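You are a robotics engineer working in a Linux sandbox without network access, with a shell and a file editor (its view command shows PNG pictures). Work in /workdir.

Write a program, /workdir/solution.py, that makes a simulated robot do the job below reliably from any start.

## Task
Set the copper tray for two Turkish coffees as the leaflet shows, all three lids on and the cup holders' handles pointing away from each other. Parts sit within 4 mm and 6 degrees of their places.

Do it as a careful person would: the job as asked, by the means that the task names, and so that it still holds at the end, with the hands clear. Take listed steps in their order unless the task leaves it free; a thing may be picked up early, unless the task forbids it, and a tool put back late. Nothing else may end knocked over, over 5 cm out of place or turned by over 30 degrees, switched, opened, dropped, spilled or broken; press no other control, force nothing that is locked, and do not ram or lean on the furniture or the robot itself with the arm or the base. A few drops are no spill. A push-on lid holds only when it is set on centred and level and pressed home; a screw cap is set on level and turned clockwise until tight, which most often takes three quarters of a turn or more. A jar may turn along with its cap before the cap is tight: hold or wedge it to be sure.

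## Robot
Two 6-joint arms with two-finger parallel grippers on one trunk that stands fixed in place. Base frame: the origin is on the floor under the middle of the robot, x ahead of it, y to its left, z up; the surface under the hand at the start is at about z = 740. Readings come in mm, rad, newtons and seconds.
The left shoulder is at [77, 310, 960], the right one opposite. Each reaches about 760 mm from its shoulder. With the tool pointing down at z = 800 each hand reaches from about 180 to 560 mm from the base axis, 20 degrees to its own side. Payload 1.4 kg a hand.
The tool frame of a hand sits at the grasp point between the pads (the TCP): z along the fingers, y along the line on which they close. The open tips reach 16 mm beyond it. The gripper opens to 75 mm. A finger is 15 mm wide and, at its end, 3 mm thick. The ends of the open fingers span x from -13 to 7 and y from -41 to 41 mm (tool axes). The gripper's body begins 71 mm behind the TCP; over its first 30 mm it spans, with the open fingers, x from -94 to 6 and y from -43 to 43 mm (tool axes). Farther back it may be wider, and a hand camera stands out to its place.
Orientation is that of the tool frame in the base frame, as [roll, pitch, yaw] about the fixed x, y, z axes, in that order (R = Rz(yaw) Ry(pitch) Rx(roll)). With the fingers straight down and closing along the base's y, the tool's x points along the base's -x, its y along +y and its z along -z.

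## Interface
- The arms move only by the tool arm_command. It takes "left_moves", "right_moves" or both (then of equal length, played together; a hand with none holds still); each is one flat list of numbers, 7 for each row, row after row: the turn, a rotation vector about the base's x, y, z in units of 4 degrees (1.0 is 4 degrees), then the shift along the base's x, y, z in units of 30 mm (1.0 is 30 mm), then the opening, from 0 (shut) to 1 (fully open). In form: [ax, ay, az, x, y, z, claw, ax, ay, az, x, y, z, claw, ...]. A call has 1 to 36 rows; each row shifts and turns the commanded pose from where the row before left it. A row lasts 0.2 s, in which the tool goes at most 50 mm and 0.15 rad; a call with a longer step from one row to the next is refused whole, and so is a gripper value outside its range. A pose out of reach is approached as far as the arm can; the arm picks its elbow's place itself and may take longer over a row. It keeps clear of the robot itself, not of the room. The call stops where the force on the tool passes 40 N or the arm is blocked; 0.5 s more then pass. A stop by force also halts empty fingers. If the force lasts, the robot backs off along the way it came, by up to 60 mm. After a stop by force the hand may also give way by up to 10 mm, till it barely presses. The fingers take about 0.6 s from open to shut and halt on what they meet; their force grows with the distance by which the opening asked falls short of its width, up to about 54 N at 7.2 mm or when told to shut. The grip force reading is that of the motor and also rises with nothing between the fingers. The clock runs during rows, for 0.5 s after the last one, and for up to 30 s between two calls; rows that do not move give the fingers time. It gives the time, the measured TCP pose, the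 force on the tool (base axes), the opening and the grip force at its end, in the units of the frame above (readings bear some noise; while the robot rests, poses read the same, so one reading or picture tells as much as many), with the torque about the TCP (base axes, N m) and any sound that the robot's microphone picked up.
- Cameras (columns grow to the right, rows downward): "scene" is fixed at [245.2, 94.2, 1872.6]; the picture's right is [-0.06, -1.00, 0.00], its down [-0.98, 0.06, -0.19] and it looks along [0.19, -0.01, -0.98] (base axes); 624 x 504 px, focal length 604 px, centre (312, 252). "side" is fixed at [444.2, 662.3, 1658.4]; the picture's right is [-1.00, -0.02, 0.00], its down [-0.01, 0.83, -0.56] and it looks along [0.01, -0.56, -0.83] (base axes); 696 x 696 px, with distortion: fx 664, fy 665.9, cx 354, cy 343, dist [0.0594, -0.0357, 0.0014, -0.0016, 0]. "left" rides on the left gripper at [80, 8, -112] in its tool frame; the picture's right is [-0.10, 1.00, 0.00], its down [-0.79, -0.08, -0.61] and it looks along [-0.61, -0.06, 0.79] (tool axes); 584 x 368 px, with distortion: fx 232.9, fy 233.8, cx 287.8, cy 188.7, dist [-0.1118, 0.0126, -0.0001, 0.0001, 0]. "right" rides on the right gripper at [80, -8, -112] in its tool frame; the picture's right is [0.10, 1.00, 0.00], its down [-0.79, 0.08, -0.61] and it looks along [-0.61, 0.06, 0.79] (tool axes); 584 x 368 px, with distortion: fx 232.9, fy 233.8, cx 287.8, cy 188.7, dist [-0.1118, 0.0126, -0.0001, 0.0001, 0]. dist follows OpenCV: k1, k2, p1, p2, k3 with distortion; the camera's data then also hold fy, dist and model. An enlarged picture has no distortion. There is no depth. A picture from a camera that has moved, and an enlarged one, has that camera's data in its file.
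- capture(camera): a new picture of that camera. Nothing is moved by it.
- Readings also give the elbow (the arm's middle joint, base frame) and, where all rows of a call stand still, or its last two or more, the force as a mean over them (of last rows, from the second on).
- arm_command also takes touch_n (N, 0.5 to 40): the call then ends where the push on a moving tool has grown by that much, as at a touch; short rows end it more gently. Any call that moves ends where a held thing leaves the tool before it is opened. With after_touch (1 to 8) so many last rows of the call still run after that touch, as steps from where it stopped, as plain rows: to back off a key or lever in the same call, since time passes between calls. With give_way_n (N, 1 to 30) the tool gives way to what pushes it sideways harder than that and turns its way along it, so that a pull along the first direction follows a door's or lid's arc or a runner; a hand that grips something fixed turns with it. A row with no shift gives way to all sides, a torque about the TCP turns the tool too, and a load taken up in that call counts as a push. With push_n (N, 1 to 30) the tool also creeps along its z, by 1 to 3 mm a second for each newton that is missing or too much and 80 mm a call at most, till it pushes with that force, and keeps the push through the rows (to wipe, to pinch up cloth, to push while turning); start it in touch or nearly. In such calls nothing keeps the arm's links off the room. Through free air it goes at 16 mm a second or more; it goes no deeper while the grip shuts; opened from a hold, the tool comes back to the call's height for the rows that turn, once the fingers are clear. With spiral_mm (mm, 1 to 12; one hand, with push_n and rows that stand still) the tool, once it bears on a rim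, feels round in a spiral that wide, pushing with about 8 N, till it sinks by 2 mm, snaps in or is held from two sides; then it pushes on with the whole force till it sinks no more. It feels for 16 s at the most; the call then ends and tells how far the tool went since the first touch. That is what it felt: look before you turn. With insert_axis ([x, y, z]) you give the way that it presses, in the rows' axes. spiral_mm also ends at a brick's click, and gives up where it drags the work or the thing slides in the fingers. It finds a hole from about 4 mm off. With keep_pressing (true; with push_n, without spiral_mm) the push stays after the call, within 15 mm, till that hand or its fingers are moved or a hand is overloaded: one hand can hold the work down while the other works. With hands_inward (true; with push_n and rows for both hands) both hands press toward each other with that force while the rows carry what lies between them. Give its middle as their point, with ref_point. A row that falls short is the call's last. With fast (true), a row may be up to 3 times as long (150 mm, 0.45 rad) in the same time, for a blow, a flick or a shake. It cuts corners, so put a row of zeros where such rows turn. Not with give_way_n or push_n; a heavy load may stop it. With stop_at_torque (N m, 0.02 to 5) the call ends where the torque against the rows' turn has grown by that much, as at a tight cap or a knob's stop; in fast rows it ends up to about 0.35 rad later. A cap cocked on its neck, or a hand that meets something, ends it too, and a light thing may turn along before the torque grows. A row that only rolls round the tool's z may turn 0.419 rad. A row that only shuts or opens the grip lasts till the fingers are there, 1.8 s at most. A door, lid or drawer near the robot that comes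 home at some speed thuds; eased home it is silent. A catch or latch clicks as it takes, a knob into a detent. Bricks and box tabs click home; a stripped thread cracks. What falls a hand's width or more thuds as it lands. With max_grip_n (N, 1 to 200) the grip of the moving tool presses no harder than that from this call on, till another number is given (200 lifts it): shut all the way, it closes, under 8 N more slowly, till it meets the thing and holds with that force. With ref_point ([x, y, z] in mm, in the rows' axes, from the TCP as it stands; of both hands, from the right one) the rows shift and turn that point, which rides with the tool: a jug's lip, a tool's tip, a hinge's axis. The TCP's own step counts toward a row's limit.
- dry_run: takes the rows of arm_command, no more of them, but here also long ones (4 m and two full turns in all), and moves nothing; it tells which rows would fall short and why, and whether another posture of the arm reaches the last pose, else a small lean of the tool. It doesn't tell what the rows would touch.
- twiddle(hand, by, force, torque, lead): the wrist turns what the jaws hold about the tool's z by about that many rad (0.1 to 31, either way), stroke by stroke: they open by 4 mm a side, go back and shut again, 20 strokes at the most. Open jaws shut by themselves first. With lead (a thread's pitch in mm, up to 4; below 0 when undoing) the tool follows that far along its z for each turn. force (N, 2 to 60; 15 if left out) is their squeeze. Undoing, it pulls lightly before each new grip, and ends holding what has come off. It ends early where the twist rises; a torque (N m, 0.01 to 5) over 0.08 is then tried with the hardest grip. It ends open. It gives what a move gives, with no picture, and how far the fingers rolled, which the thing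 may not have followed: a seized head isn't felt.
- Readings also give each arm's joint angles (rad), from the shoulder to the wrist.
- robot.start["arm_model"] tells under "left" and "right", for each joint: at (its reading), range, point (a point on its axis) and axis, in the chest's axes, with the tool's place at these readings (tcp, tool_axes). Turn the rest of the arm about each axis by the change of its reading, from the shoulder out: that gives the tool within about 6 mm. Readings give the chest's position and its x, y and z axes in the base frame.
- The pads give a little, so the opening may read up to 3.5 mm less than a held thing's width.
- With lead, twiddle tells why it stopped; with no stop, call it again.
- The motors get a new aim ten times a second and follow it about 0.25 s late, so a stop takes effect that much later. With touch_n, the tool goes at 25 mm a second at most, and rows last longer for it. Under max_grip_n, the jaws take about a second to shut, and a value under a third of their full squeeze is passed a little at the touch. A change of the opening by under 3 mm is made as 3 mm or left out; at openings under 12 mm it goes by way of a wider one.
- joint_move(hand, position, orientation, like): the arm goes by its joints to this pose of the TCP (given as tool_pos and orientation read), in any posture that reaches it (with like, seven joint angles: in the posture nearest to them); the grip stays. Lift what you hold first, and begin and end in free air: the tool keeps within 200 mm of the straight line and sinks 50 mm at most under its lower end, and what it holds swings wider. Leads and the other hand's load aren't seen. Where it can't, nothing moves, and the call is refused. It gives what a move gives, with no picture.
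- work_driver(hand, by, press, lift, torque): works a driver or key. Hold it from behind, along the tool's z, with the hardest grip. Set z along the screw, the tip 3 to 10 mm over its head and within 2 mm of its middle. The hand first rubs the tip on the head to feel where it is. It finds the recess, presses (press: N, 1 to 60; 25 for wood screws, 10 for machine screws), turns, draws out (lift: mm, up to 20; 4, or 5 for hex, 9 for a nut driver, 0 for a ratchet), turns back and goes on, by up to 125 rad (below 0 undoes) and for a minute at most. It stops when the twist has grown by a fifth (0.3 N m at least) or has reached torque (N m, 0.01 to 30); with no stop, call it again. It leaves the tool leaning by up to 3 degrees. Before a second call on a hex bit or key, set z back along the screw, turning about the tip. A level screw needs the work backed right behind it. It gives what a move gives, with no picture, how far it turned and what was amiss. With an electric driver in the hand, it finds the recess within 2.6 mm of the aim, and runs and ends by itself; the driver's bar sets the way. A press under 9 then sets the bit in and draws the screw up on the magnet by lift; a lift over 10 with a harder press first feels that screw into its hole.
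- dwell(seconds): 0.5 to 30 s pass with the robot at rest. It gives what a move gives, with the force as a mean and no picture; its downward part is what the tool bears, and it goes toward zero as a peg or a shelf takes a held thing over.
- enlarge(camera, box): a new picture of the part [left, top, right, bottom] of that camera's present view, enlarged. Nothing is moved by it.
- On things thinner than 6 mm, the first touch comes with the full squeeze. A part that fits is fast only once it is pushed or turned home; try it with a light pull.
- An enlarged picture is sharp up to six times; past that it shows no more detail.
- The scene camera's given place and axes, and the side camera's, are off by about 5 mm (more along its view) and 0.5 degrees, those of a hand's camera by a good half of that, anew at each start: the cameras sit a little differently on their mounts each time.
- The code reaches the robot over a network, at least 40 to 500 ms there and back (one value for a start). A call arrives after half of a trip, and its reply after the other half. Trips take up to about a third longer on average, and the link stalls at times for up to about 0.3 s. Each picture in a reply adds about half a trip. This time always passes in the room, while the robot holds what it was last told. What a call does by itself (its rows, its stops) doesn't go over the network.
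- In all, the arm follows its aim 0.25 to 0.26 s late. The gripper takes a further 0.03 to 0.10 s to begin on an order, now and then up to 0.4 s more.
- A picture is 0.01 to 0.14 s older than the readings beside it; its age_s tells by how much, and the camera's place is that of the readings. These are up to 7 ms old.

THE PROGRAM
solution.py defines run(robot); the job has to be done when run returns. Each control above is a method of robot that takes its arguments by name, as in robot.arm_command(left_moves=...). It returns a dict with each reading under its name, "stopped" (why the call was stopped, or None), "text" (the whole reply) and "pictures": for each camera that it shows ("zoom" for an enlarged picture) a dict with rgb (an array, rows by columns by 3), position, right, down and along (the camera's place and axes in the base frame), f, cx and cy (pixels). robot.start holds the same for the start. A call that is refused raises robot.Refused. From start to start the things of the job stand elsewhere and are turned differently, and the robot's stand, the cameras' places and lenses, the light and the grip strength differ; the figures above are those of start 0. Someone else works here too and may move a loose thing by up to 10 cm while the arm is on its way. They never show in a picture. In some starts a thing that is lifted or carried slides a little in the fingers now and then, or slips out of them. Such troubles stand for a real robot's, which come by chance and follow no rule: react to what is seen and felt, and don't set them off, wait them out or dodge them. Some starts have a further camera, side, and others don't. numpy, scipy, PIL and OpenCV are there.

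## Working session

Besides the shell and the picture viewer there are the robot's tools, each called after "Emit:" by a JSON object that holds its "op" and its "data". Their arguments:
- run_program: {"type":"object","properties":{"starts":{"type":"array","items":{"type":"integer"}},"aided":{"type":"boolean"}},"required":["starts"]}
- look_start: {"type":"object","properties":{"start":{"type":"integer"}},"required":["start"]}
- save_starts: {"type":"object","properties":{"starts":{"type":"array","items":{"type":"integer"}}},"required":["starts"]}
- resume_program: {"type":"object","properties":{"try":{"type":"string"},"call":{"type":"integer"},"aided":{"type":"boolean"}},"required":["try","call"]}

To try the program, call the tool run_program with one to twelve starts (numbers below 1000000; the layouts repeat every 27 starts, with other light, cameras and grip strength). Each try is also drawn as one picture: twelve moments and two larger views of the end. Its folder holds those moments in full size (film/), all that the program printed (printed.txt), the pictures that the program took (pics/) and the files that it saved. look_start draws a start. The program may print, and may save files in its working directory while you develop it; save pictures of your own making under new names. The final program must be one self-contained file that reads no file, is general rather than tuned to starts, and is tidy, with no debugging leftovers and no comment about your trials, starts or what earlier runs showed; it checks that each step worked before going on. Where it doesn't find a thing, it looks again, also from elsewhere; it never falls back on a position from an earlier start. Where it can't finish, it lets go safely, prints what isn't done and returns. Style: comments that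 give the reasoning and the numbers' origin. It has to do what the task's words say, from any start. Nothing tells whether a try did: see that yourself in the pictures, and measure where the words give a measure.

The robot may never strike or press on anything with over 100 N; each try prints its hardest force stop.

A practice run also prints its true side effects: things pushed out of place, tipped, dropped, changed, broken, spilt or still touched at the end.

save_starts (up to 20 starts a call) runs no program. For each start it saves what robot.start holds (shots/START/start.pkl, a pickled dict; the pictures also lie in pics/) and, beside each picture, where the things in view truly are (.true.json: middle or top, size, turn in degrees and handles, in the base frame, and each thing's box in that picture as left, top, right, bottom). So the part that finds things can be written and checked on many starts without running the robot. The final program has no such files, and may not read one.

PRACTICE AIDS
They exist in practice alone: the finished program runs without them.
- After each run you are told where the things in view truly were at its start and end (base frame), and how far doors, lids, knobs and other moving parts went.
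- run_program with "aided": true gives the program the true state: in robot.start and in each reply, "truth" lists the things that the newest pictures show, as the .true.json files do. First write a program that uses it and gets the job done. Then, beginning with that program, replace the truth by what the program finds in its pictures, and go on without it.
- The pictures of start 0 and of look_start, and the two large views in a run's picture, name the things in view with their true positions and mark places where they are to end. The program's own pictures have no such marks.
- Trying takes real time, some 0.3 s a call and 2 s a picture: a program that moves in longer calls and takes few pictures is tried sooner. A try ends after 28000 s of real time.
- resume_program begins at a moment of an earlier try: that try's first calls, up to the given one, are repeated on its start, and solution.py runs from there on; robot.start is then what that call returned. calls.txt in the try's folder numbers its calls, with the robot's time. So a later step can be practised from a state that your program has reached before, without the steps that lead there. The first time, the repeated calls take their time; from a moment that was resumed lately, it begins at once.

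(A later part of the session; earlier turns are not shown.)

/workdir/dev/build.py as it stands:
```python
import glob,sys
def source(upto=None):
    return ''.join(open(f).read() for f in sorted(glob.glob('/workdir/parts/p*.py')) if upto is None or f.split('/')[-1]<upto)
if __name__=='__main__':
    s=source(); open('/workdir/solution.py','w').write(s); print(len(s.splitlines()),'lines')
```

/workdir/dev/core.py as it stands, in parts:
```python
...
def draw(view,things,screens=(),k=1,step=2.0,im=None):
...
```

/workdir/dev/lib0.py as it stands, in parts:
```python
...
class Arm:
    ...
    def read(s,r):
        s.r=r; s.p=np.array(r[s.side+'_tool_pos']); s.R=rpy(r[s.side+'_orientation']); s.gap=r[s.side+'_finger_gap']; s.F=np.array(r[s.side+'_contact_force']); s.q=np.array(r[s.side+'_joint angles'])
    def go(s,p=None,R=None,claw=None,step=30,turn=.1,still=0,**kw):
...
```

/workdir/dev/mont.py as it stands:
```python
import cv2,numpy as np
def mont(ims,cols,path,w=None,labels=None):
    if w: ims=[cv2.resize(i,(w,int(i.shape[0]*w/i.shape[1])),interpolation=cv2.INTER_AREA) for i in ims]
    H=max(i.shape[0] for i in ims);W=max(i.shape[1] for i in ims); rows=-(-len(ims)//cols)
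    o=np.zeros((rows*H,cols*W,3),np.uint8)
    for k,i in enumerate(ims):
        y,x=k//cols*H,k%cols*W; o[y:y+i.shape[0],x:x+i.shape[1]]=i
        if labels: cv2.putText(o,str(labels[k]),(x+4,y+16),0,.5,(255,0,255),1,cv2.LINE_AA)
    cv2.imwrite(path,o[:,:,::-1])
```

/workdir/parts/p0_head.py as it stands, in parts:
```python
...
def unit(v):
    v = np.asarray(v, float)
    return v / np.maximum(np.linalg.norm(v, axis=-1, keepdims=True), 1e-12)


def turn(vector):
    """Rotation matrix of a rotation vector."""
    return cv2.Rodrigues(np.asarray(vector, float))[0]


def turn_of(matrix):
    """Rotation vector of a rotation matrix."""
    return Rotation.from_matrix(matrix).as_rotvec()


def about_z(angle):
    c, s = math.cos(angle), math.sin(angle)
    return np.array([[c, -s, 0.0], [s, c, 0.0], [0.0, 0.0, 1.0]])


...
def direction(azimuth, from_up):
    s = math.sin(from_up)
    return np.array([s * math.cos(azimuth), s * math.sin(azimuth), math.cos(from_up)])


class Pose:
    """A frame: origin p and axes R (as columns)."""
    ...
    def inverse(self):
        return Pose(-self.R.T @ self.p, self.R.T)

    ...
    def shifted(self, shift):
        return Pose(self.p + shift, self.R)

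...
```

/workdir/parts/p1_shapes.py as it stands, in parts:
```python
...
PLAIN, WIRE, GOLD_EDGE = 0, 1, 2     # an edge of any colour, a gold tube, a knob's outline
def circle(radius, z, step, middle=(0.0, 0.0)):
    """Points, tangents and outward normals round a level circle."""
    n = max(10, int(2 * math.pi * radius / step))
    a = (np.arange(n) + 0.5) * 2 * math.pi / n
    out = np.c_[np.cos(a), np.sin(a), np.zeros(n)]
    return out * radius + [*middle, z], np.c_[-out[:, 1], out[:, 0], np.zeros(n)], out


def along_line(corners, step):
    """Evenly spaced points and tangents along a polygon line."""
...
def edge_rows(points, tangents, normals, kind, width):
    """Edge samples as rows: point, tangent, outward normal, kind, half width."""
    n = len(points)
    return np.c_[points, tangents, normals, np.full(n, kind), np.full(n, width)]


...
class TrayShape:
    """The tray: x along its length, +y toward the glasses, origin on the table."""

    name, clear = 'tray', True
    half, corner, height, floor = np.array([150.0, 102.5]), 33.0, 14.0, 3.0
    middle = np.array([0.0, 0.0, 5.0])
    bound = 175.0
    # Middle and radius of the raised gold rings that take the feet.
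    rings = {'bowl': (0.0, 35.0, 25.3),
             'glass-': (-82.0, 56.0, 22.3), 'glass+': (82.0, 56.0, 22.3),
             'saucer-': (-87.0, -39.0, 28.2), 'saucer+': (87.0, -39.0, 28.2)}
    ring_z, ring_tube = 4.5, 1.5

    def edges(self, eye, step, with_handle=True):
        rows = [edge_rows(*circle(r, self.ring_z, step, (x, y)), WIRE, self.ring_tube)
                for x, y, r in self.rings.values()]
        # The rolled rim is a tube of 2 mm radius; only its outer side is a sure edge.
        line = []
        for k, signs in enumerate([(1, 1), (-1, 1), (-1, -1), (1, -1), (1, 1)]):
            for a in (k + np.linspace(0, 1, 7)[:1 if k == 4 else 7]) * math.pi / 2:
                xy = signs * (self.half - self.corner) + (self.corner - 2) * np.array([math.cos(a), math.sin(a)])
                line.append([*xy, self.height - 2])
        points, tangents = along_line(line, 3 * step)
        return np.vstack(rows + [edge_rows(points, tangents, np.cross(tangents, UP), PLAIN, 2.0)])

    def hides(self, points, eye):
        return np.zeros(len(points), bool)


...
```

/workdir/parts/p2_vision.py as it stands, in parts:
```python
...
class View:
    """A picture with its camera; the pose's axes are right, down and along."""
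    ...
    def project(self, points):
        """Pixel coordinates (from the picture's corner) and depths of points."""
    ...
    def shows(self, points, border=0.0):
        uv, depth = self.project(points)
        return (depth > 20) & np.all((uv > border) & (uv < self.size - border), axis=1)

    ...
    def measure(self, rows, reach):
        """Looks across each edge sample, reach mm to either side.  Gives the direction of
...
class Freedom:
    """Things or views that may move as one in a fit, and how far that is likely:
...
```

View /workdir/pics/a.png

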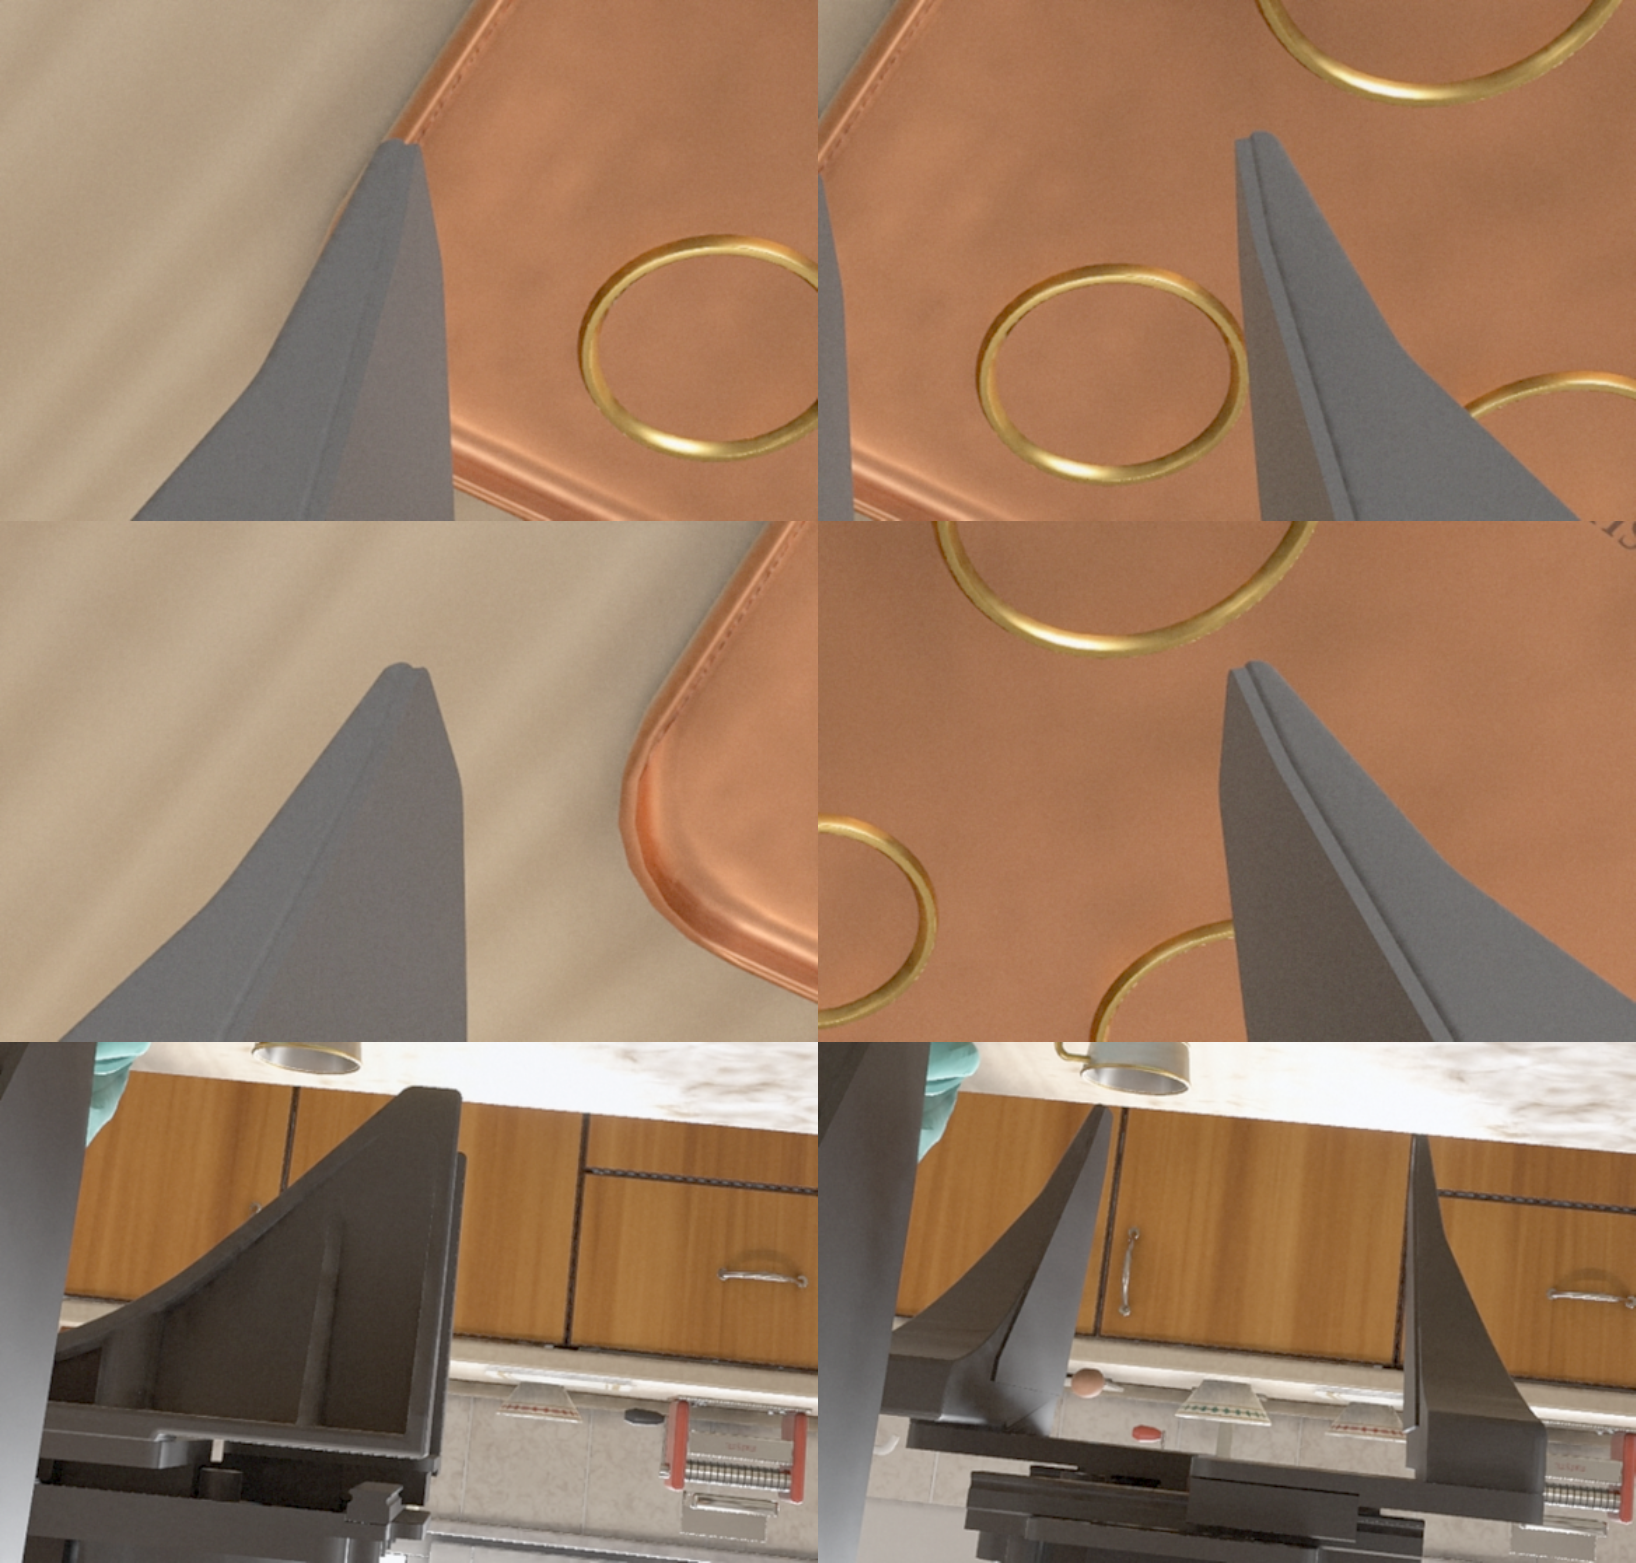

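```bash
cd /workdir/dev && cat > t8.py <<'EOF'
from core import *
from scipy.optimize import least_squares
def tool(r,side): return Pose(r[side+'_tool_pos'],Rotation.from_euler('xyz',r[side+'_orientation']).as_matrix())
o=pickle.load(open('/workdir/runs/007_start29/out.pkl','rb'))
V=[]
for side,r,full,zs in o['fingers']:
    if side=='left' and r['left_finger_gap']>10:
        for k,z in zip((-1,1),zs[1:]): v=View(z); v.pose=tool(r,side).inverse()*v.pose; V.append((v,k,r['left_finger_gap']))
C=np.array([[(420,146),(442,262),(380,152),(257,377)],[(1236,143),(1240,262),(1275,140),(1405,352)],[(427,670),(462,792),(386,670),(212,900)],[(1230,672),(1219,792),(1270,668),(1455,872)]],float)
C-=np.array([(0,0),(818,0),(0,521),(818,521)])[:,None]; C/=1.4
def res(x):
    P=x[:12].reshape(4,3); out=[]
    for (v,k,g),c in zip(V,C): out.append(v.project((P+[0,g/2,0])*[1,k,1]+[0,x[12],0])[0]-c)
    return np.ravel(out)
r=least_squares(res,np.r_[5,0,16,-3,0,16,5,3,16,5,6,-6,0.]); print(r.x[:12].reshape(4,3),r.x[12],r.fun.std())
x0=r.x[:12].reshape(4,3)
# joint refinement
DS=[]
for d in sorted(glob.glob('/workdir/runs/007_start*')):
    o=pickle.load(open(d+'/out.pkl','rb'))
    for sd in ('left','right'):
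        V=[]
        for side,r,full,zs in o['fingers']:
            if side==sd:
                g=r[side+'_finger_gap']
                for z in zs: v=View(z); v.pose=tool(r,side).inverse()*v.pose; V.append((v,g))
        DS.append((d[-2:]+sd,V))
pickle.dump(x0,open('x0.pkl','wb'))
print([[round(g,1) for v,g in V][::3] for n,V in DS])
EOF
python t8.py
```

```text
[[ 10.3   -0.02   7.23]
 [ -0.07  -0.01   7.27]
 [ 10.75   2.69   6.5 ]
 [ 10.69   7.68 -19.4 ]] 1.9554827743645278 1.404279742496987
[[0.0, 30.0, 74.8], [0.0, 30.0, 75.0], [0.0, 30.0, 74.7], [0.0, 30.0, 74.7], [0.0, 30.0, 74.7], [0.0, 30.0, 75.0], [0.0, 30.0, 74.5], [0.0, 30.0, 74.5], [0.0, 30.1, 74.6], [0.0, 30.1, 74.9], [0.0, 30.0, 74.4], [0.0, 30.0, 74.6]]
```

```bash
cd /workdir/dev && cat > t8.py <<'EOF'
from core import *
def tool(r,side): return Pose(r[side+'_tool_pos'],Rotation.from_euler('xyz',r[side+'_orientation']).as_matrix())
class Fing:
    def __init__(s,g): s.g=g; s.pose=Pose()
    def edges(s,eye,step,screens=(),with_handle=True):
        rows=[]
        for k in(-1,1):
            for line,n in ((LINE[[3,2,1]],(0,-1,0)),(LINE[[4,5,6]],(0,1,0)),(LINE[[1,0]],(0,0,1))):
                if n[1]<0 and s.g<20: continue
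                p,t=along_line((line+[0,s.g/2,0])*[1,k,1],step/(4 if n[2] else 1)); rows.append(edge_rows(p,t,0*p+np.array(n)*[1,k,1],PLAIN,0))
        return np.vstack(rows)
LINE=np.array([(10.7,2,7.3),(10.3,0,7.25),(0,0,7.25),(-28,0,-27),(10.7,2.7,6.5),(10.7,7.7,-19.4),(10.7,18,-42)])
DS=[]
for d in sorted(glob.glob('/workdir/runs/007_start*')):
    o=pickle.load(open(d+'/out.pkl','rb'))
    for sd in ('left','right'):
        V=[]
        for side,r,full,zs in o['fingers']:
            if side==sd:
                g=r[side+'_finger_gap']
                v=View(zs[0]); v.pose=tool(r,side).inverse()*v.pose; V.append((v,g))
        DS.append((d[-2:]+sd,V))
ims=[]
for n,V in DS:
    out=[]
    for v,g in V[1:]:
        best=None; p0=v.pose
        for dz in(-10,-5,0,5):
          for dy in (-3,3):
            v.pose=p0.shifted(v.pose.R[:,2]*-dz+[0,dy,0]); f=Fing(g); fit([v],[f],[Freedom([v],v.pose.p,6,6,.3,.3)],[6,3,1.5,.8,.6],step=1.5)
            if best is None or f.score>best[0]: best=(f.score,v.pose)
        v.pose=best[1]; out.append(f'{best[0]:.2f} {v.pose.p-p0.p} {np.degrees(turn_of(v.pose.R@p0.R.T))}')
    print(n,*out); ims.append(draw(v,[f]))
mont(ims[:6],3,'/workdir/pics/a.png')
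EOF
python t8.py
```

```text
10left 0.92 [ 5.25  0.44 -4.24] [ 0.02 -0.23  0.03] 0.93 [ 5.1   0.54 -5.46] [-0.01 -0.06 -0.  ]
10right 0.91 [ 7.76 -0.46 -6.74] [-0.11 -0.21  0.  ] 0.94 [ 7.83 -0.34 -8.33] [-0.02 -0.04  0.06]
16left 0.92 [ 3.28 -3.16 -6.46] [ 0.09 -0.23 -0.02] 0.94 [ 3.19 -3.21 -7.78] [ 0.06 -0.06 -0.05]
16right 0.91 [-0.63 -0.53  3.01] [-0.03 -0.23 -0.06] 0.94 [-1.   -0.11  2.37] [ 0.08 -0.03 -0.13]
22left 0.87 [  8.23  -1.42 -10.64] [ 0.08 -0.18  0.02] 0.91 [  8.98  -1.7  -12.6 ] [-0.01 -0.09  0.05]
22right 0.91 [ 7.36 -0.71 -7.51] [-0.05 -0.22 -0.02] 0.93 [ 7.27 -0.78 -8.7 ] [-0.   -0.07 -0.02]
29left 0.91 [ 0.15 -1.68  0.6 ] [ 0.07 -0.2   0.03] 0.93 [ 0.09 -1.83 -0.31] [ 0.04 -0.02  0.01]
29right 0.90 [ 6.27 -2.39 -6.25] [-0.05 -0.24 -0.02] 0.94 [ 6.03 -2.28 -7.52] [ 0.03 -0.07 -0.05]
34left 0.90 [ 6.61  1.42 -6.82] [ 0.03 -0.11  0.02] 0.91 [ 6.35  1.3  -7.62] [ 0.03  0.02 -0.02]
34right 0.91 [ 7.44 -1.39 -7.2 ] [-0.05 -0.23 -0.03] 0.94 [ 6.93 -1.46 -8.08] [-0.   -0.05 -0.03]
45left 0.86 [ 3.52  0.39 -2.22] [ 0.03 -0.18  0.02] 0.91 [ 3.45  0.66 -3.42] [ 0.05 -0.06  0.02]
45right 0.88 [ 7.7   2.45 -5.41] [ 0.03 -0.14 -0.05] 0.92 [ 7.62  2.63 -6.3 ] [ 0.16 -0.06 -0.15]
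```

View /workdir/pics/a.png

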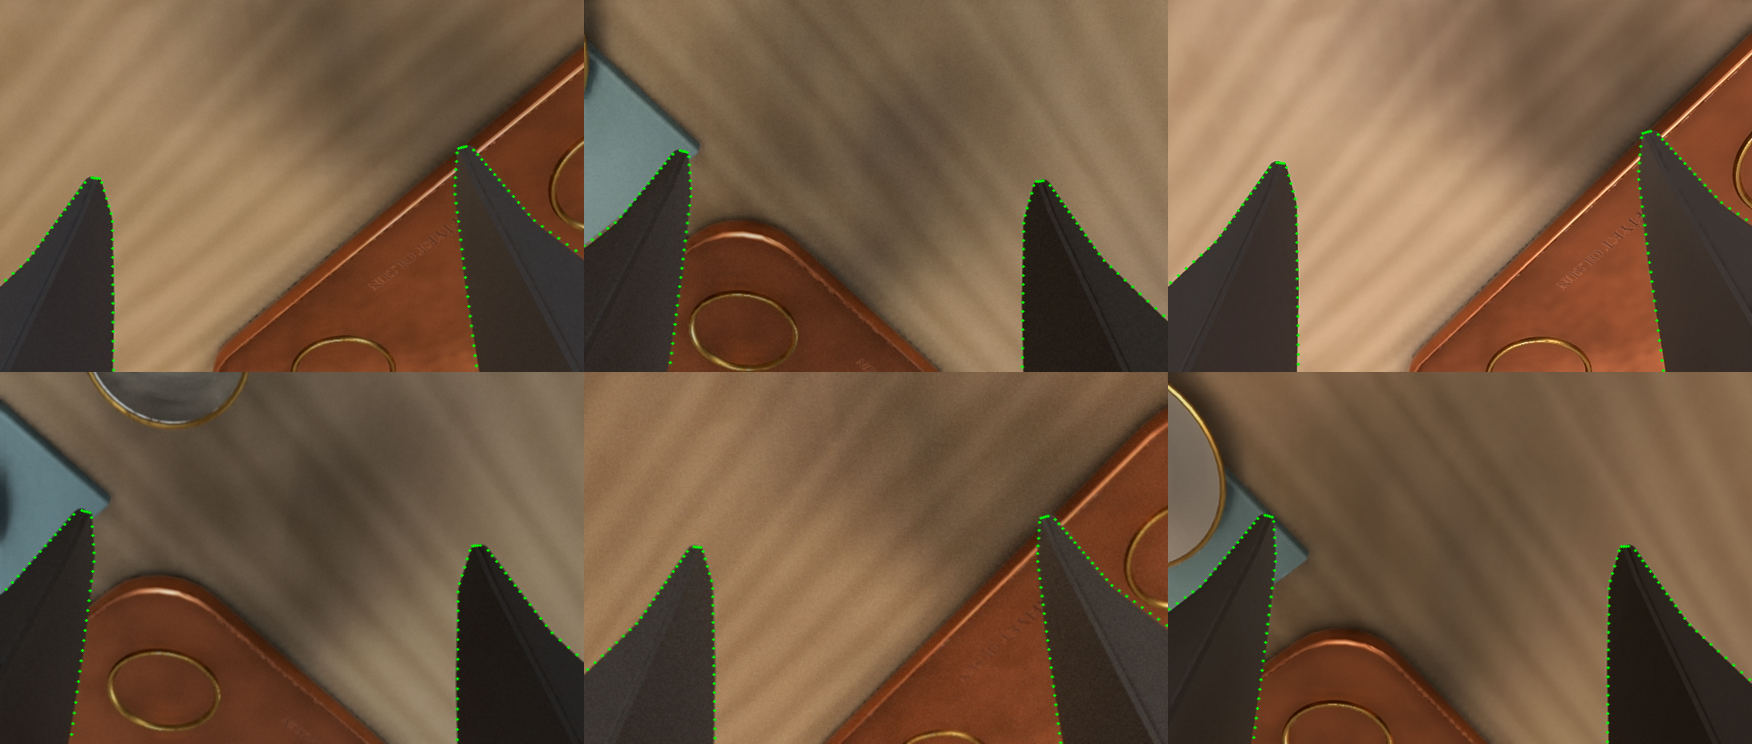

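```bash
cd /workdir/dev && cat >> t8.py <<'EOF'
from scipy.optimize import least_squares
SEG=[(3,2,-1),(2,1,-1),(4,5,1),(5,6,1),(1,0,0)]
obs=[]; X0=[]
for i,(n,V) in enumerate(DS):
    v0=V[2][0]; P=v0.pose
    oo=pickle.load(open(glob.glob(f'/workdir/runs/007_start{n[:2]}')[0]+'/out.pkl','rb')); ff=[e for e in oo['fingers'] if e[0]==n[2:]]
    nom=[tool(e[1],e[0]).inverse()*View(e[3][0]).pose for e in ff]; X0.append(P.p-nom[2].p)
    for j,(v,g) in enumerate(V):
        C=P*nom[2].inverse(); v.pose=C*nom[j]
        for k in(-1,1):
            for si,(a,b,s) in enumerate(SEG):
                if s<0 and g<20: continue
                line=(LINE[[a,b]]+[0,g/2,0])*[1,k,1]; p,t=along_line(line,2.0 if s else .5)
                rows=edge_rows(p,t,0*p+([0,s*k,0] if s else [0,0,1]),PLAIN,0); rows=rows[v.shows(p,5)]
                if not len(rows): continue
                side,off,st,px=v.measure(rows,1.2); ok=st[:,0]>.8
                if ok.sum(): obs.append((i,v,nom[j],g,k,a,b,v.project(rows[ok,:3]+side[ok]*off[ok,:1])[0]))
def line_of(x):
    A,B,z=x[0],x[1],x[2]
    return np.array([(A,2,z+x[3]),(A,0,z),(B,0,z),(x[4],0,-27),(A+.4,x[5],z-.7),(A+.4,x[6],x[7]),(A+.4,x[8],-42)])
def res(x):
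    L=line_of(x); T=x[9:].reshape(-1,6); out=[]
    for i,v,nom,g,k,a,b,uv in obs:
        v.pose=Pose(nom.p+T[i,:3],turn(T[i,3:]/57.3)@nom.R); e=v.project((L[[a,b]]+[0,g/2,0])*[1,k,1])[0]; d=unit(e[1]-e[0])
        out.append(((uv-e[0])@[d[1],-d[0]])/.6)
    return np.r_[np.concatenate(out),(T/[3,2,3.5,.2,.2,.2]).ravel()]
X0=np.array(X0); m=X0.mean(0)*[1,0,1]
r=least_squares(res,np.r_[10.3-m[0],-m[0],7.25-m[2],0,-28-m[0],2.7,7.7,-19.4-m[2],20,np.c_[X0-m,0*X0].ravel()],loss='soft_l1')
print(line_of(r.x)); print(r.x[9:].reshape(-1,6)); print(np.median(abs(r.fun))*.6)
EOF
python t8.py | tail -20
```

```text
[[  6.53   2.    14.08]
 [  6.53   0.    14.17]
 [ -5.96   0.    14.17]
 [-37.42   0.   -27.  ]
 [  6.93   2.34  13.47]
 [  6.93   7.09 -13.5 ]
 [  6.93  19.03 -42.  ]]
[[-0.45 -0.43  1.33 -0.25  0.42 -0.23]
 [ 2.05  0.39 -1.79  0.07  0.55  0.34]
 [-2.48 -3.52 -1.08  0.04  0.5  -0.21]
 [-5.96 -0.07  9.65  0.22  0.14 -0.22]
 [ 3.73 -2.17 -5.52 -0.2   0.14 -0.01]
 [ 1.86 -0.1  -1.92  0.14  0.32  0.16]
 [-5.84 -2.01  6.07 -0.02  0.7  -0.03]
 [ 0.78 -1.73 -0.45  0.19  0.24  0.06]
 [ 0.41  1.44 -1.13  0.2   0.79 -0.15]
 [ 1.49 -0.56 -1.46  0.19  0.42  0.22]
 [-1.87 -0.13  3.66 -0.02  0.34 -0.29]
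 [ 1.3   2.2   0.04  0.19  0.76 -0.43]]
0.587891635168251
```

```bash
cd /workdir && python - <<'EOF'
s=open('parts/p1_shapes.py').read()
s=s.replace("np.array([150.0, 102.5]), 33.0, 14.0, 3.0","np.array([150.0, 102.0]), 34.5, 14.0, 3.5")
s=s.replace("'bowl': (0.0, 35.0, 25.3)","'bowl': (0.0, 35.5, 25.15)").replace("56.0, 22.3","57.5, 22.15").replace("87.0, -39.0, 28.2","88.0, -38.5, 28.15").replace("ring_z, ring_tube = 4.5, 1.5","ring_z, ring_tube = 5.0, 1.5")
s=s.replace("""        return np.vstack(rows + [edge_rows(points, tangents, np.cross(tangents, UP), PLAIN, 2.0)])""","""        outward = np.cross(tangents, UP)
        free = np.sum(outward * unit(eye - points), axis=1) < 0.15       # no wall shows below it
        return np.vstack(rows + [edge_rows(points, tangents, outward, PLAIN, 2.0)[free]])""")
open('parts/p1_shapes.py','w').write(s)
EOF
cat > parts/p3_kin.py <<'EOF'


# ------------------------------------------------------------------ the arms' geometry
# Link lengths and ranges are those of robot.start["arm_model"].  The third of the seven
# joint readings is always zero and is left out.  side is +1 for the left arm, -1 for the right.

LOW = np.array([-2.583, -1.536, 0.035, -1.536, 0.035, -2.059])
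HIGH = np.array([3.019, 2.059, 3.054, 1.536, 3.107, 2.059])
DOWN = np.diag([-1.0, 1.0, -1.0])                 # the tool's axes with the fingers straight down
FLANGE = np.array([-44.0, 0.0, -166.3])           # from the last wrist joint to the TCP
UPPER_ARM, FOREARM, WRIST = 264.0, np.array([245.0, 0.0, 60.0]), 74.0


def lean(azimuth, tilt):
    """Tool axes with the fingers tilted from straight down toward the azimuth."""
    return about_z(azimuth) @ turn([0, -tilt, 0]) @ DOWN


def shoulder(side):
    return np.array([60.0, 300.0 * side, 960.0])


def chain(q, side):
    """The tool's pose, and a point on each joint's axis with the axis's direction."""
    R = about_z(-side * q[0])
    points = [shoulder(side), shoulder(side) + 20 * R[:, 0]]
    axes = [-side * UP] + [R[:, 1]] * 3
    for angle, link in ((q[1], UPPER_ARM * UP), (q[2] - math.pi / 2, FOREARM), (q[3] - math.pi / 2, -WRIST * UP)):
        R = R @ turn([0, angle, 0])
        points.append(points[-1] + R @ link)
    axes.append(side * R[:, 0])
    R = R @ turn([side * (q[4] - math.pi / 2), 0, 0]) @ about_z(side * q[5])
    return (Pose(points[-1] + R @ FLANGE, R @ DOWN),
            np.array(points + points[-1:]), np.array(axes + [side * R[:, 2]]))


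def joints_for(p, R, side):
    """Joint angles for tool poses (any leading dimensions), and their slack: how far the
    nearest joint is from its stop, in rad; below zero where the pose is out of reach."""
    F = R @ DOWN
    d = p - F @ FLANGE - shoulder(side)
    bearing = np.arctan2(d[..., 1], d[..., 0])
    c, s = np.cos(bearing)[..., None], np.sin(bearing)[..., None]
    ahead, across = c * F[..., 0, :] + s * F[..., 1, :], c * F[..., 1, :] - s * F[..., 0, :]
    pitch = np.arctan2(ahead[..., 2], F[..., 2, 2])
    x = np.hypot(d[..., 0], d[..., 1]) - 20 + WRIST * np.sin(pitch)
    z = d[..., 2] + WRIST * np.cos(pitch)
    fore = np.linalg.norm(FOREARM)
    cosine = (x * x + z * z - UPPER_ARM ** 2 - fore ** 2) / (2 * UPPER_ARM * fore)
    bend = np.arccos(np.clip(cosine, -1, 1))
    q1 = np.arctan2(x, z) - np.arctan2(fore * np.sin(bend), UPPER_ARM + fore * np.cos(bend))
    q2 = bend + math.atan2(FOREARM[2], FOREARM[0])
    q = np.stack([-side * bearing, q1, q2, pitch + math.pi - q1 - q2,
                  math.pi / 2 - side * np.arcsin(np.clip(across[..., 2], -1, 1)),
                  side * np.arctan2(across[..., 0], across[..., 1])], axis=-1)
    # The stretched elbow counts as a stop, too: 0.3 rad before it the wrist has 6 mm to go.
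    stretch = np.where(cosine > 1, 1 - cosine, bend) - 0.3
    return q, np.minimum(np.minimum(q - LOW, HIGH - q).min(axis=-1), stretch)
EOF
cat > solution.py <<'EOF'
import sys; sys.path.insert(0,'/workdir/dev')
from core import *
import lib0
def run(robot):
    out={'log':[]}
    for name,sg in (('left',1),('right',-1)):
      a=lib0.Arm(robot,name)
      a.go([a.cp[0],a.cp[1],1000])
      for P,R in (([380,sg*150,880],lib0.lean(-sg*20,0)),([560,sg*100,880],lib0.lean(-sg*20,30))):
        a.go([330,sg*250,960],lib0.lean(0,0)); a.go(P,R,still=2)
        q0=joints_for(a.cp,a.cR,sg)[0]; rng=np.random.default_rng(1)
        seq=[np.full(6,v)*[1,1,-1,1,1,1] for v in np.r_[np.arange(0,.03,.004),np.arange(.03,-.03,-.004),np.arange(-.03,.012,.004)]]
        seq+=[rng.normal(0,.015,6) for _ in range(14)]
        for i,d in enumerate(seq):
            T=chain(q0+d,sg)[0]; r=a.go(T.p,T.R,still=1)
            pic=None
            if i%3==0 and sg==1: pic=robot.capture(camera=name)['pictures'][name],robot.enlarge(camera=name,box=[172,60,412,211])['pictures']['zoom']
            r2=robot.dwell(seconds=2) if i%8==0 else None
            out['log'].append((name,P[0],q0+d,r,r2,pic))
      a.go([330,sg*250,960],lib0.lean(0,0)); a.go([260,sg*420,1000],lib0.lean(sg*30,0))
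    out['truth']=robot.capture(camera='scene')['truth']
    pickle.dump(out,open('out.pkl','wb'))
EOF
```

```text
(no output)
```

Emit:
{"op": "run_program", "data": {"starts": [2,29], "aided": true}}

```text
start 2: the program ran to its end; ended at 352 s after 295 calls; force stops 0; side effects: none; picture: runs/008_start2/film.png
truly, at the start (base frame, mm): copper coffee tray middle [465.0, 99.0, 747.0], turned -173.0 degrees; metal saucer middle [457.0, 310.0, 756.0], turned -90.0 degrees; cup holder middle [457.0, 433.0, 769.0], turned -37.0 degrees; porcelain cup middle [550.0, 300.0, 770.0], turned -90.0 degrees; small cup lid middle [570.0, 451.0, 770.0], turned 7.0 degrees; small water glass middle [675.0, 408.0, 784.0], turned 74.0 degrees; metal saucer middle [410.0, -197.0, 756.0], turned 17.0 degrees; cup holder middle [420.0, -303.0, 769.0], turned -88.0 degrees; porcelain cup middle [520.0, -190.0, 770.0], turned -84.0 degrees; small cup lid middle [543.0, -325.0, 770.0], turned 131.0 degrees; small water glass middle [624.0, -290.0, 784.0], turned -84.0 degrees; footed sweet bowl middle [625.0, 331.0, 770.0], turned -165.0 degrees; large sweet lid middle [597.0, -204.0, 776.0], turned 17.0 degrees; cup board middle [545.0, 355.0, 744.0], turned -90.0 degrees
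truly, at the end (base frame, mm): copper coffee tray middle [465.0, 99.0, 747.0], turned -173.0 degrees; metal saucer middle [457.0, 310.0, 756.0], turned -90.0 degrees; cup holder middle [457.0, 433.0, 769.0], turned -37.0 degrees; porcelain cup middle [550.0, 300.0, 770.0], turned -90.0 degrees; small cup lid middle [570.0, 451.0, 770.0], turned 7.0 degrees; small water glass middle [675.0, 408.0, 784.0], turned 74.0 degrees; metal saucer middle [410.0, -197.0, 756.0], turned 17.0 degrees; cup holder middle [420.0, -303.0, 769.0], turned -88.0 degrees; porcelain cup middle [520.0, -190.0, 770.0], turned -84.0 degrees; small cup lid middle [543.0, -325.0, 770.0], turned 131.0 degrees; small water glass middle [624.0, -290.0, 784.0], turned -84.0 degrees; footed sweet bowl middle [625.0, 331.0, 770.0], turned -165.0 degrees; large sweet lid middle [597.0, -204.0, 776.0], turned 17.0 degrees; cup board middle [545.0, 355.0, 744.0], turned -90.0 degrees; sweets board middle [521.0, -245.0, 744.0], turned -84.0 degrees

start 29: the program ran to its end; ended at 393 s after 295 calls; force stops 0; side effects: none; picture: runs/008_start29/film.png
truly, at the start (base frame, mm): copper coffee tray middle [465.0, 99.0, 747.0], turned -173.0 degrees; metal saucer middle [457.0, 310.0, 756.0], turned -90.0 degrees; cup holder middle [457.0, 433.0, 769.0], turned -37.0 degrees; porcelain cup middle [550.0, 300.0, 770.0], turned -90.0 degrees; small cup lid middle [570.0, 451.0, 770.0], turned 7.0 degrees; small water glass middle [675.0, 408.0, 784.0], turned 74.0 degrees; metal saucer middle [410.0, -197.0, 756.0], turned 17.0 degrees; cup holder middle [420.0, -303.0, 769.0], turned -88.0 degrees; porcelain cup middle [520.0, -190.0, 770.0], turned -84.0 degrees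; small cup lid middle [543.0, -325.0, 770.0], turned 131.0 degrees; small water glass middle [624.0, -290.0, 784.0], turned -84.0 degrees; footed sweet bowl middle [625.0, 331.0, 770.0], turned -165.0 degrees; large sweet lid middle [597.0, -204.0, 776.0], turned 17.0 degrees; sweets board middle [521.0, -245.0, 744.0], turned -84.0 degrees; cup board middle [545.0, 355.0, 744.0], turned -90.0 degrees
truly, at the end (base frame, mm): copper coffee tray middle [465.0, 99.0, 747.0], turned -173.0 degrees; metal saucer middle [457.0, 310.0, 756.0], turned -90.0 degrees; cup holder middle [457.0, 433.0, 769.0], turned -37.0 degrees; porcelain cup middle [550.0, 300.0, 770.0], turned -90.0 degrees; small cup lid middle [570.0, 451.0, 770.0], turned 7.0 degrees; small water glass middle [675.0, 408.0, 784.0], turned 74.0 degrees; metal saucer middle [410.0, -197.0, 756.0], turned 17.0 degrees; cup holder middle [420.0, -303.0, 769.0], turned -88.0 degrees; porcelain cup middle [520.0, -190.0, 770.0], turned -84.0 degrees; small cup lid middle [543.0, -325.0, 770.0], turned 131.0 degrees; small water glass middle [624.0, -290.0, 784.0], turned -84.0 degrees; footed sweet bowl middle [625.0, 331.0, 770.0], turned -165.0 degrees; large sweet lid middle [597.0, -204.0, 776.0], turned 17.0 degrees; cup board middle [545.0, 355.0, 744.0], turned -90.0 degrees; sweets board middle [521.0, -245.0, 744.0], turned -84.0 degrees
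```

```bash
cd /workdir/dev && cat > plot.py <<'EOF'
import cv2,numpy as np
COL=[(220,0,0),(0,150,0),(0,0,220),(200,120,0),(150,0,150),(0,150,150)]
def plot(series,title='',w=300,h=220,xr=None,yr=None):
    im=np.full((h,w,3),255,np.uint8); X=np.concatenate([s[0] for s in series]); Y=np.concatenate([s[1] for s in series])
    x0,x1=xr or (X.min(),X.max()); y0,y1=yr or (Y.min(),Y.max())
    f=lambda x,y:(int(10+(x-x0)/(x1-x0+1e-9)*(w-20)),int(h-10-(y-y0)/(y1-y0+1e-9)*(h-35)))
    cv2.line(im,f(x0,0),f(x1,0),(200,200,200)); cv2.line(im,f(0,y0),f(0,y1),(200,200,200))
    for k,(x,y) in enumerate(series):
        p=[f(a,b) for a,b in zip(x,y)]
        for a,b in zip(p,p[1:]): cv2.line(im,a,b,COL[k%6],1,cv2.LINE_AA)
        for a in p: cv2.circle(im,a,2,COL[k%6],-1)
    cv2.putText(im,f'{title} x{x0:.0f}..{x1:.0f} y{y0:.1f}..{y1:.1f}',(3,13),0,.4,(0,0,0),1,cv2.LINE_AA); return im
EOF
cat > t9.py <<'EOF'
from core import *
from plot import plot
ims=[]
for s in (2,29):
  o=pickle.load(open(f'/workdir/runs/008_start{s}/out.pkl','rb'))
  for name in ('left','right'):
    S=[[] for _ in range(6)]
    for x in (380,560):
        L=[e for e in o['log'] if e[:2]==(name,x)]; C=np.array([e[2] for e in L]); Q=np.array([e[3][name+'_joint angles'] for e in L])[:,[0,1,3,4,5,6]]
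        for j in range(6): S[j].append((np.arange(len(C)),1000*(C-Q)[:,j]))
        print(s,name,x,'creep',[np.round(1000*(np.array(e[4][name+'_joint angles'])-e[3][name+'_joint angles'])).astype(int)[[0,1,3,4,5,6]].tolist() for e in L if e[4]][:5])
    ims+=[plot(S[j],f'{s}{name[0]} j{j}') for j in range(6)]
print(L[0][3]['text'])
mont(ims,6,'/workdir/pics/a.png')
EOF
python t9.py
```

```text
2 left 380 creep [[0, 2, -2, 0, 0, 0], [0, 0, -2, 0, -2, 6], [0, -2, 0, 0, 0, 0], [0, -2, 2, 0, 0, -2], [0, 0, -2, 0, 0, 0]]
2 left 560 creep [[0, 0, 0, 0, 0, 0], [2, 0, 0, 0, 0, 0], [0, 0, 0, 0, 0, 0], [-2, -2, 0, 0, 0, 0], [0, 0, 0, 0, 0, 0]]
2 right 380 creep [[2, 0, -2, 0, 0, 0], [2, 0, 0, 0, 2, 5], [-2, 0, 2, 0, 0, 0], [0, 0, 2, 0, 0, 0], [0, 0, 0, 0, 0, 0]]
2 right 560 creep [[0, 2, -3, 0, 0, 0], [0, 0, 0, 0, 0, 0], [0, 0, 0, 0, 0, 0], [0, 0, 0, 0, 0, 0], [0, 1, 0, 0, 0, 0]]
29 left 380 creep [[0, 2, 0, 0, 0, 0], [0, 0, 0, 0, 0, 0], [0, 0, 0, 0, -2, 0], [0, -2, 2, -2, 0, 0], [0, 0, -1, 0, 0, 0]]
29 left 560 creep [[0, 0, 0, 0, 0, 0], [0, 0, 0, 0, 0, 0], [0, 0, 0, 0, 0, 0], [0, 0, 0, 0, -2, 0], [0, 0, 0, 0, 0, 0]]
29 right 380 creep [[2, 0, 0, -2, 0, 0], [0, 0, -2, 0, 0, 0], [0, -1, 2, 0, 0, 0], [0, 0, 0, 0, 0, 0], [0, 0, 0, 0, 0, 0]]
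29 right 560 creep [[0, 2, -2, 0, 0, 0], [2, 0, 0, 2, 0, 0], [0, 0, 0, 0, 0, 0], [0, 0, 0, 0, 0, 0], [0, 0, -2, 0, 0, 0]]
clock: 308.0
left_tool_pos: [260.2, 420.1, 1000.3]
left_orientation: [3.138, 0.002, -2.616]
left_contact_force: [0.2, 0.0, -0.1]
left_mean force: [-0.14, 0.0, -0.28]
left_torque: [0.02, -0.03, 0.02]
left_finger_gap: 75.0
left_grasp_force: 0.1
left_joint angles: [-0.536, 0.019, 0.0, 1.726, 1.395, 1.574, -0.01]
left_elbow: [81.9, 313.0, 1224.1]
right_tool_pos: [555.2, -103.4, 882.3]
right_orientation: [3.133, 0.509, -2.81]
right_contact_force: [-3.2, -2.2, -0.3]
right_mean force: [-3.57, -1.57, -0.14]
right_torque: [0.04, 0.04, -0.03]
right_finger_gap: 75.0
right_grasp_force: 0.0
right_joint angles: [0.379, 0.771, 0.0, 1.182, 0.679, 1.585, 0.042]
right_elbow: [250.1, -224.0, 1149.0]
right joints allow a turn about the tool's z of: [2.094, -2.094]
chest position: [-0.0, -0.0, 960.1]
chest axes: [[1.0, 0.0, 0.0], [0.0, 1.0, 0.0], [0.0, 0.0, 1.0]]
```

View /workdir/pics/a.png

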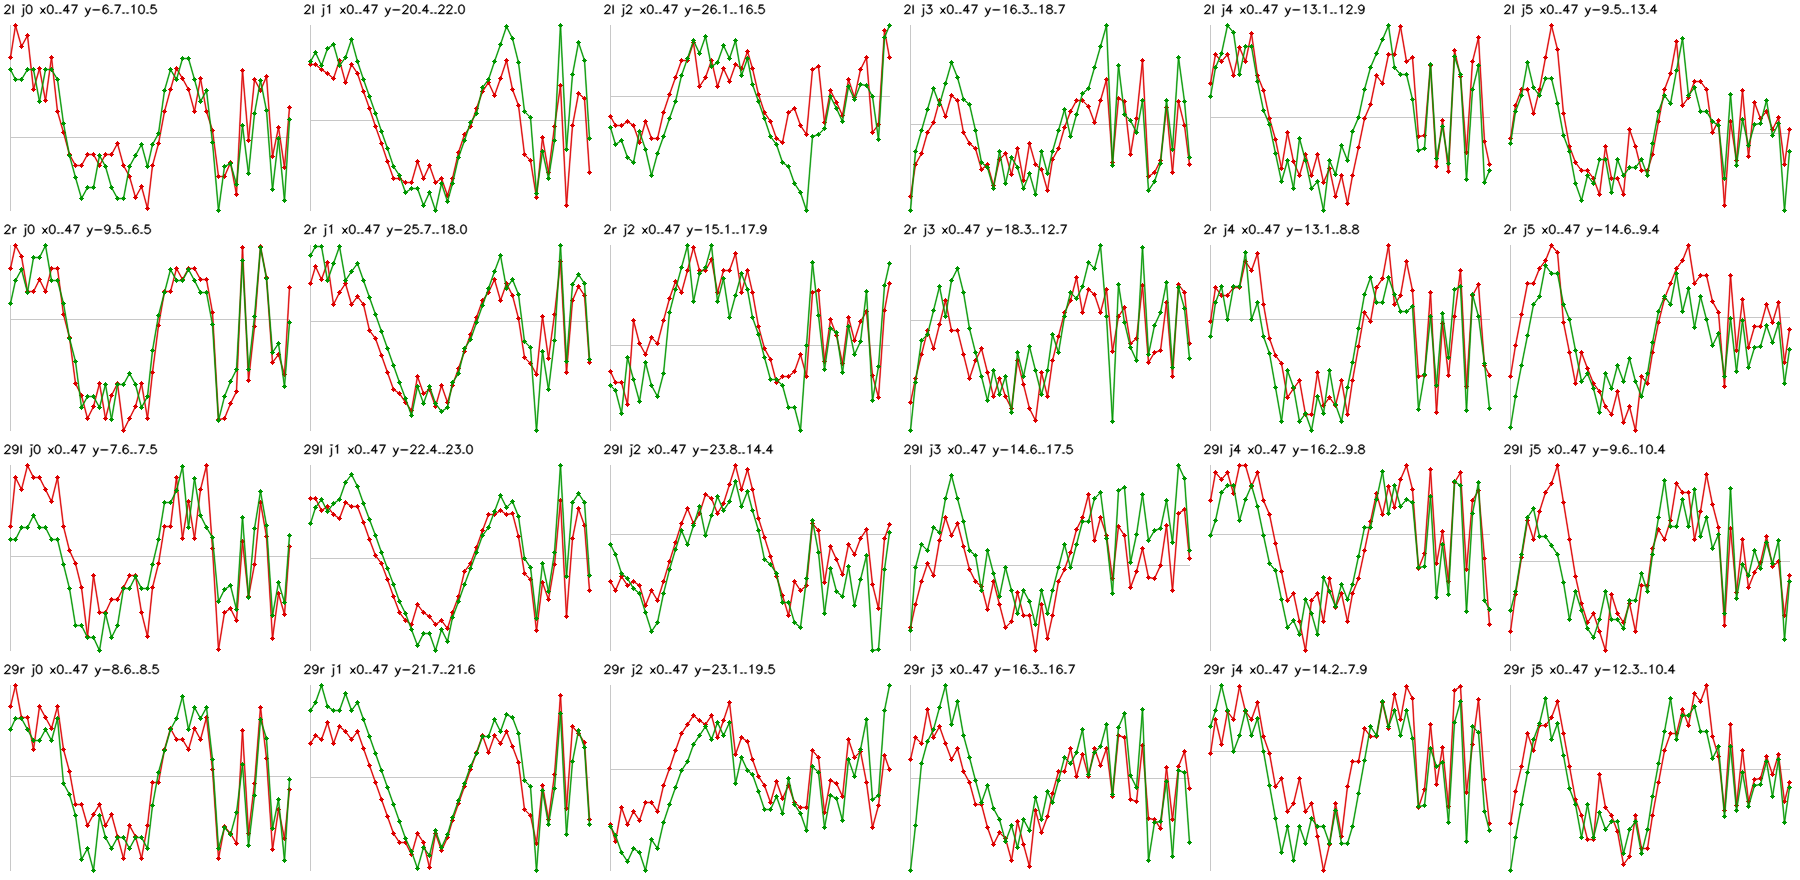

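```bash
cd /workdir/dev && cat > t9.py <<'EOF'
from core import *
from plot import plot
def tool(r,side): return Pose(r[side+'_tool_pos'],Rotation.from_euler('xyz',r[side+'_orientation']).as_matrix())
ims=[]
for s in (2,29):
  o=pickle.load(open(f'/workdir/runs/008_start{s}/out.pkl','rb'))
  for name,sg in (('left',1),('right',-1)):
    S=[[] for _ in range(6)]
    for x in (380,560):
        L=[e for e in o['log'] if e[:2]==(name,x)]; C=np.array([e[2] for e in L]); T=[tool(e[3],name) for e in L]; Q=np.array([joints_for(t.p,t.R,sg)[0] for t in T])
        Qr=np.array([e[3][name+'_joint angles'] for e in L])[:,[0,1,3,4,5,6]]
        for j in range(6): S[j].append((1000*(C-C[0])[:35,j],1000*(Q-C[0])[:35,j]))
        print(s,name,x,'ik-read',1000*(Q-Qr).mean(0),1000*(Q-Qr).std(0),'creep',[np.round(tool(e[4],name).p-tool(e[3],name).p,1).tolist() for e in L if e[4]][:5])
        if sg==1:
            M=[tool(e[3],name).inverse()*View(e[5][0]).pose for e in L if e[5]]; print(' mount sd',np.std([m.p for m in M],0),np.degrees(np.std([turn_of(m.R@M[0].R.T) for m in M],0)))
    ims+=[plot(S[j],f'{s}{name[0]} j{j}') for j in range(6)]
print(np.array([e[3]['right_tool_pos']+e[3]['right_orientation'] for e in L[:20]]).tolist())
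mont(ims,6,'/workdir/pics/a.png')
EOF
python t9.py
```

```text
2 left 380 ik-read [-0.02 -0.11  0.36 -0.4   0.38 -0.07] [0.65 0.8  0.97 1.06 0.68 0.95] creep [[0.2, -0.2, 0.1], [0.1, -0.1, 0.0], [0.0, 0.1, 0.0], [-0.1, 0.0, 0.0], [0.1, -0.1, 0.1]]
 mount sd [0.17 0.21 0.16] [0.04 0.04 0.03]
2 left 560 ik-read [ 0.13 -0.    0.33 -0.08 -0.03  0.08] [0.72 1.01 1.73 1.26 1.2  0.84] creep [[0.2, -0.2, 0.1], [0.1, -0.2, 0.1], [0.0, 0.1, 0.0], [0.0, 0.0, 0.1], [0.1, -0.2, 0.1]]
 mount sd [0.15 0.22 0.15] [0.05 0.04 0.04]
2 right 380 ik-read [-0.22 -0.23 -0.3   0.31 -0.19 -0.02] [0.73 0.88 1.12 1.01 1.   0.82] creep [[0.1, 0.2, 0.0], [0.2, 0.0, 0.0], [0.0, -0.2, 0.0], [0.0, 0.0, 0.0], [0.1, 0.1, 0.1]]
2 right 560 ik-read [-0.04 -0.1  -0.    0.09  0.2  -0.07] [0.63 0.89 1.48 1.45 0.85 0.82] creep [[1.1, 0.4, 0.6], [0.0, 0.2, -0.1], [0.1, -0.2, 0.1], [-0.1, -0.1, 0.1], [0.1, 0.2, 0.1]]
29 left 380 ik-read [-0.08 -0.18  0.18 -0.27 -0.09  0.08] [0.66 0.9  1.16 1.16 0.9  1.03] creep [[0.3, -0.2, 0.1], [0.1, -0.1, 0.0], [0.0, 0.0, 0.0], [-0.1, 0.1, 0.0], [0.1, -0.2, 0.0]]
 mount sd [0.14 0.18 0.18] [0.03 0.03 0.04]
29 left 560 ik-read [-0.11  0.05 -0.24  0.13 -0.21 -0.17] [0.64 0.92 1.54 1.19 0.85 0.89] creep [[0.1, -0.1, -0.1], [0.1, -0.1, 0.1], [0.0, 0.1, 0.1], [-0.1, 0.0, 0.1], [0.1, -0.2, 0.0]]
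 mount sd [0.15 0.2  0.18] [0.04 0.04 0.03]
29 right 380 ik-read [-0.06 -0.21 -0.04  0.09  0.01 -0.23] [0.73 0.96 1.19 1.06 0.81 0.71] creep [[0.1, 0.1, 0.0], [0.1, 0.2, 0.1], [0.0, -0.2, 0.0], [0.1, -0.1, 0.0], [0.1, 0.2, 0.1]]
29 right 560 ik-read [-0.05  0.03 -0.15 -0.1  -0.18 -0.06] [0.64 1.09 1.87 1.61 0.99 0.82] creep [[0.2, 0.2, 0.2], [0.0, 0.2, -0.1], [0.1, -0.2, 0.1], [0.2, 0.1, 0.3], [-0.1, 0.3, 0.0]]
[[555.2, -103.4, 882.3, 3.133, 0.509, -2.81], [555.7, -101.9, 882.6, 3.133, 0.515, -2.808], [556.3, -99.6, 883.2, 3.134, 0.52, -2.805], [555.6, -98.4, 878.9, 3.141, 0.513, -2.8], [555.9, -96.2, 878.4, -3.133, 0.513, -2.794], [556.0, -94.5, 878.1, -3.131, 0.515, -2.793], [555.3, -93.2, 877.9, -3.131, 0.515, -2.791], [554.6, -91.1, 876.2, -3.128, 0.506, -2.794], [554.5, -91.1, 876.2, -3.128, 0.508, -2.794], [554.6, -90.8, 876.1, -3.128, 0.508, -2.794], [554.8, -91.8, 876.0, -3.128, 0.508, -2.796], [555.6, -93.0, 876.3, -3.127, 0.508, -2.798], [555.9, -93.4, 876.3, -3.127, 0.508, -2.798], [557.2, -94.3, 876.4, -3.13, 0.511, -2.792], [557.4, -95.4, 876.4, -3.13, 0.511, -2.792], [558.8, -98.3, 876.6, -3.135, 0.513, -2.793], [558.8, -99.4, 875.6, -3.135, 0.512, -2.794], [558.9, -100.5, 874.7, -3.138, 0.513, -2.793], [560.0, -102.7, 875.0, -3.14, 0.513, -2.793], [560.7, -103.3, 877.0, 3.138, 0.52, -2.796]]
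```

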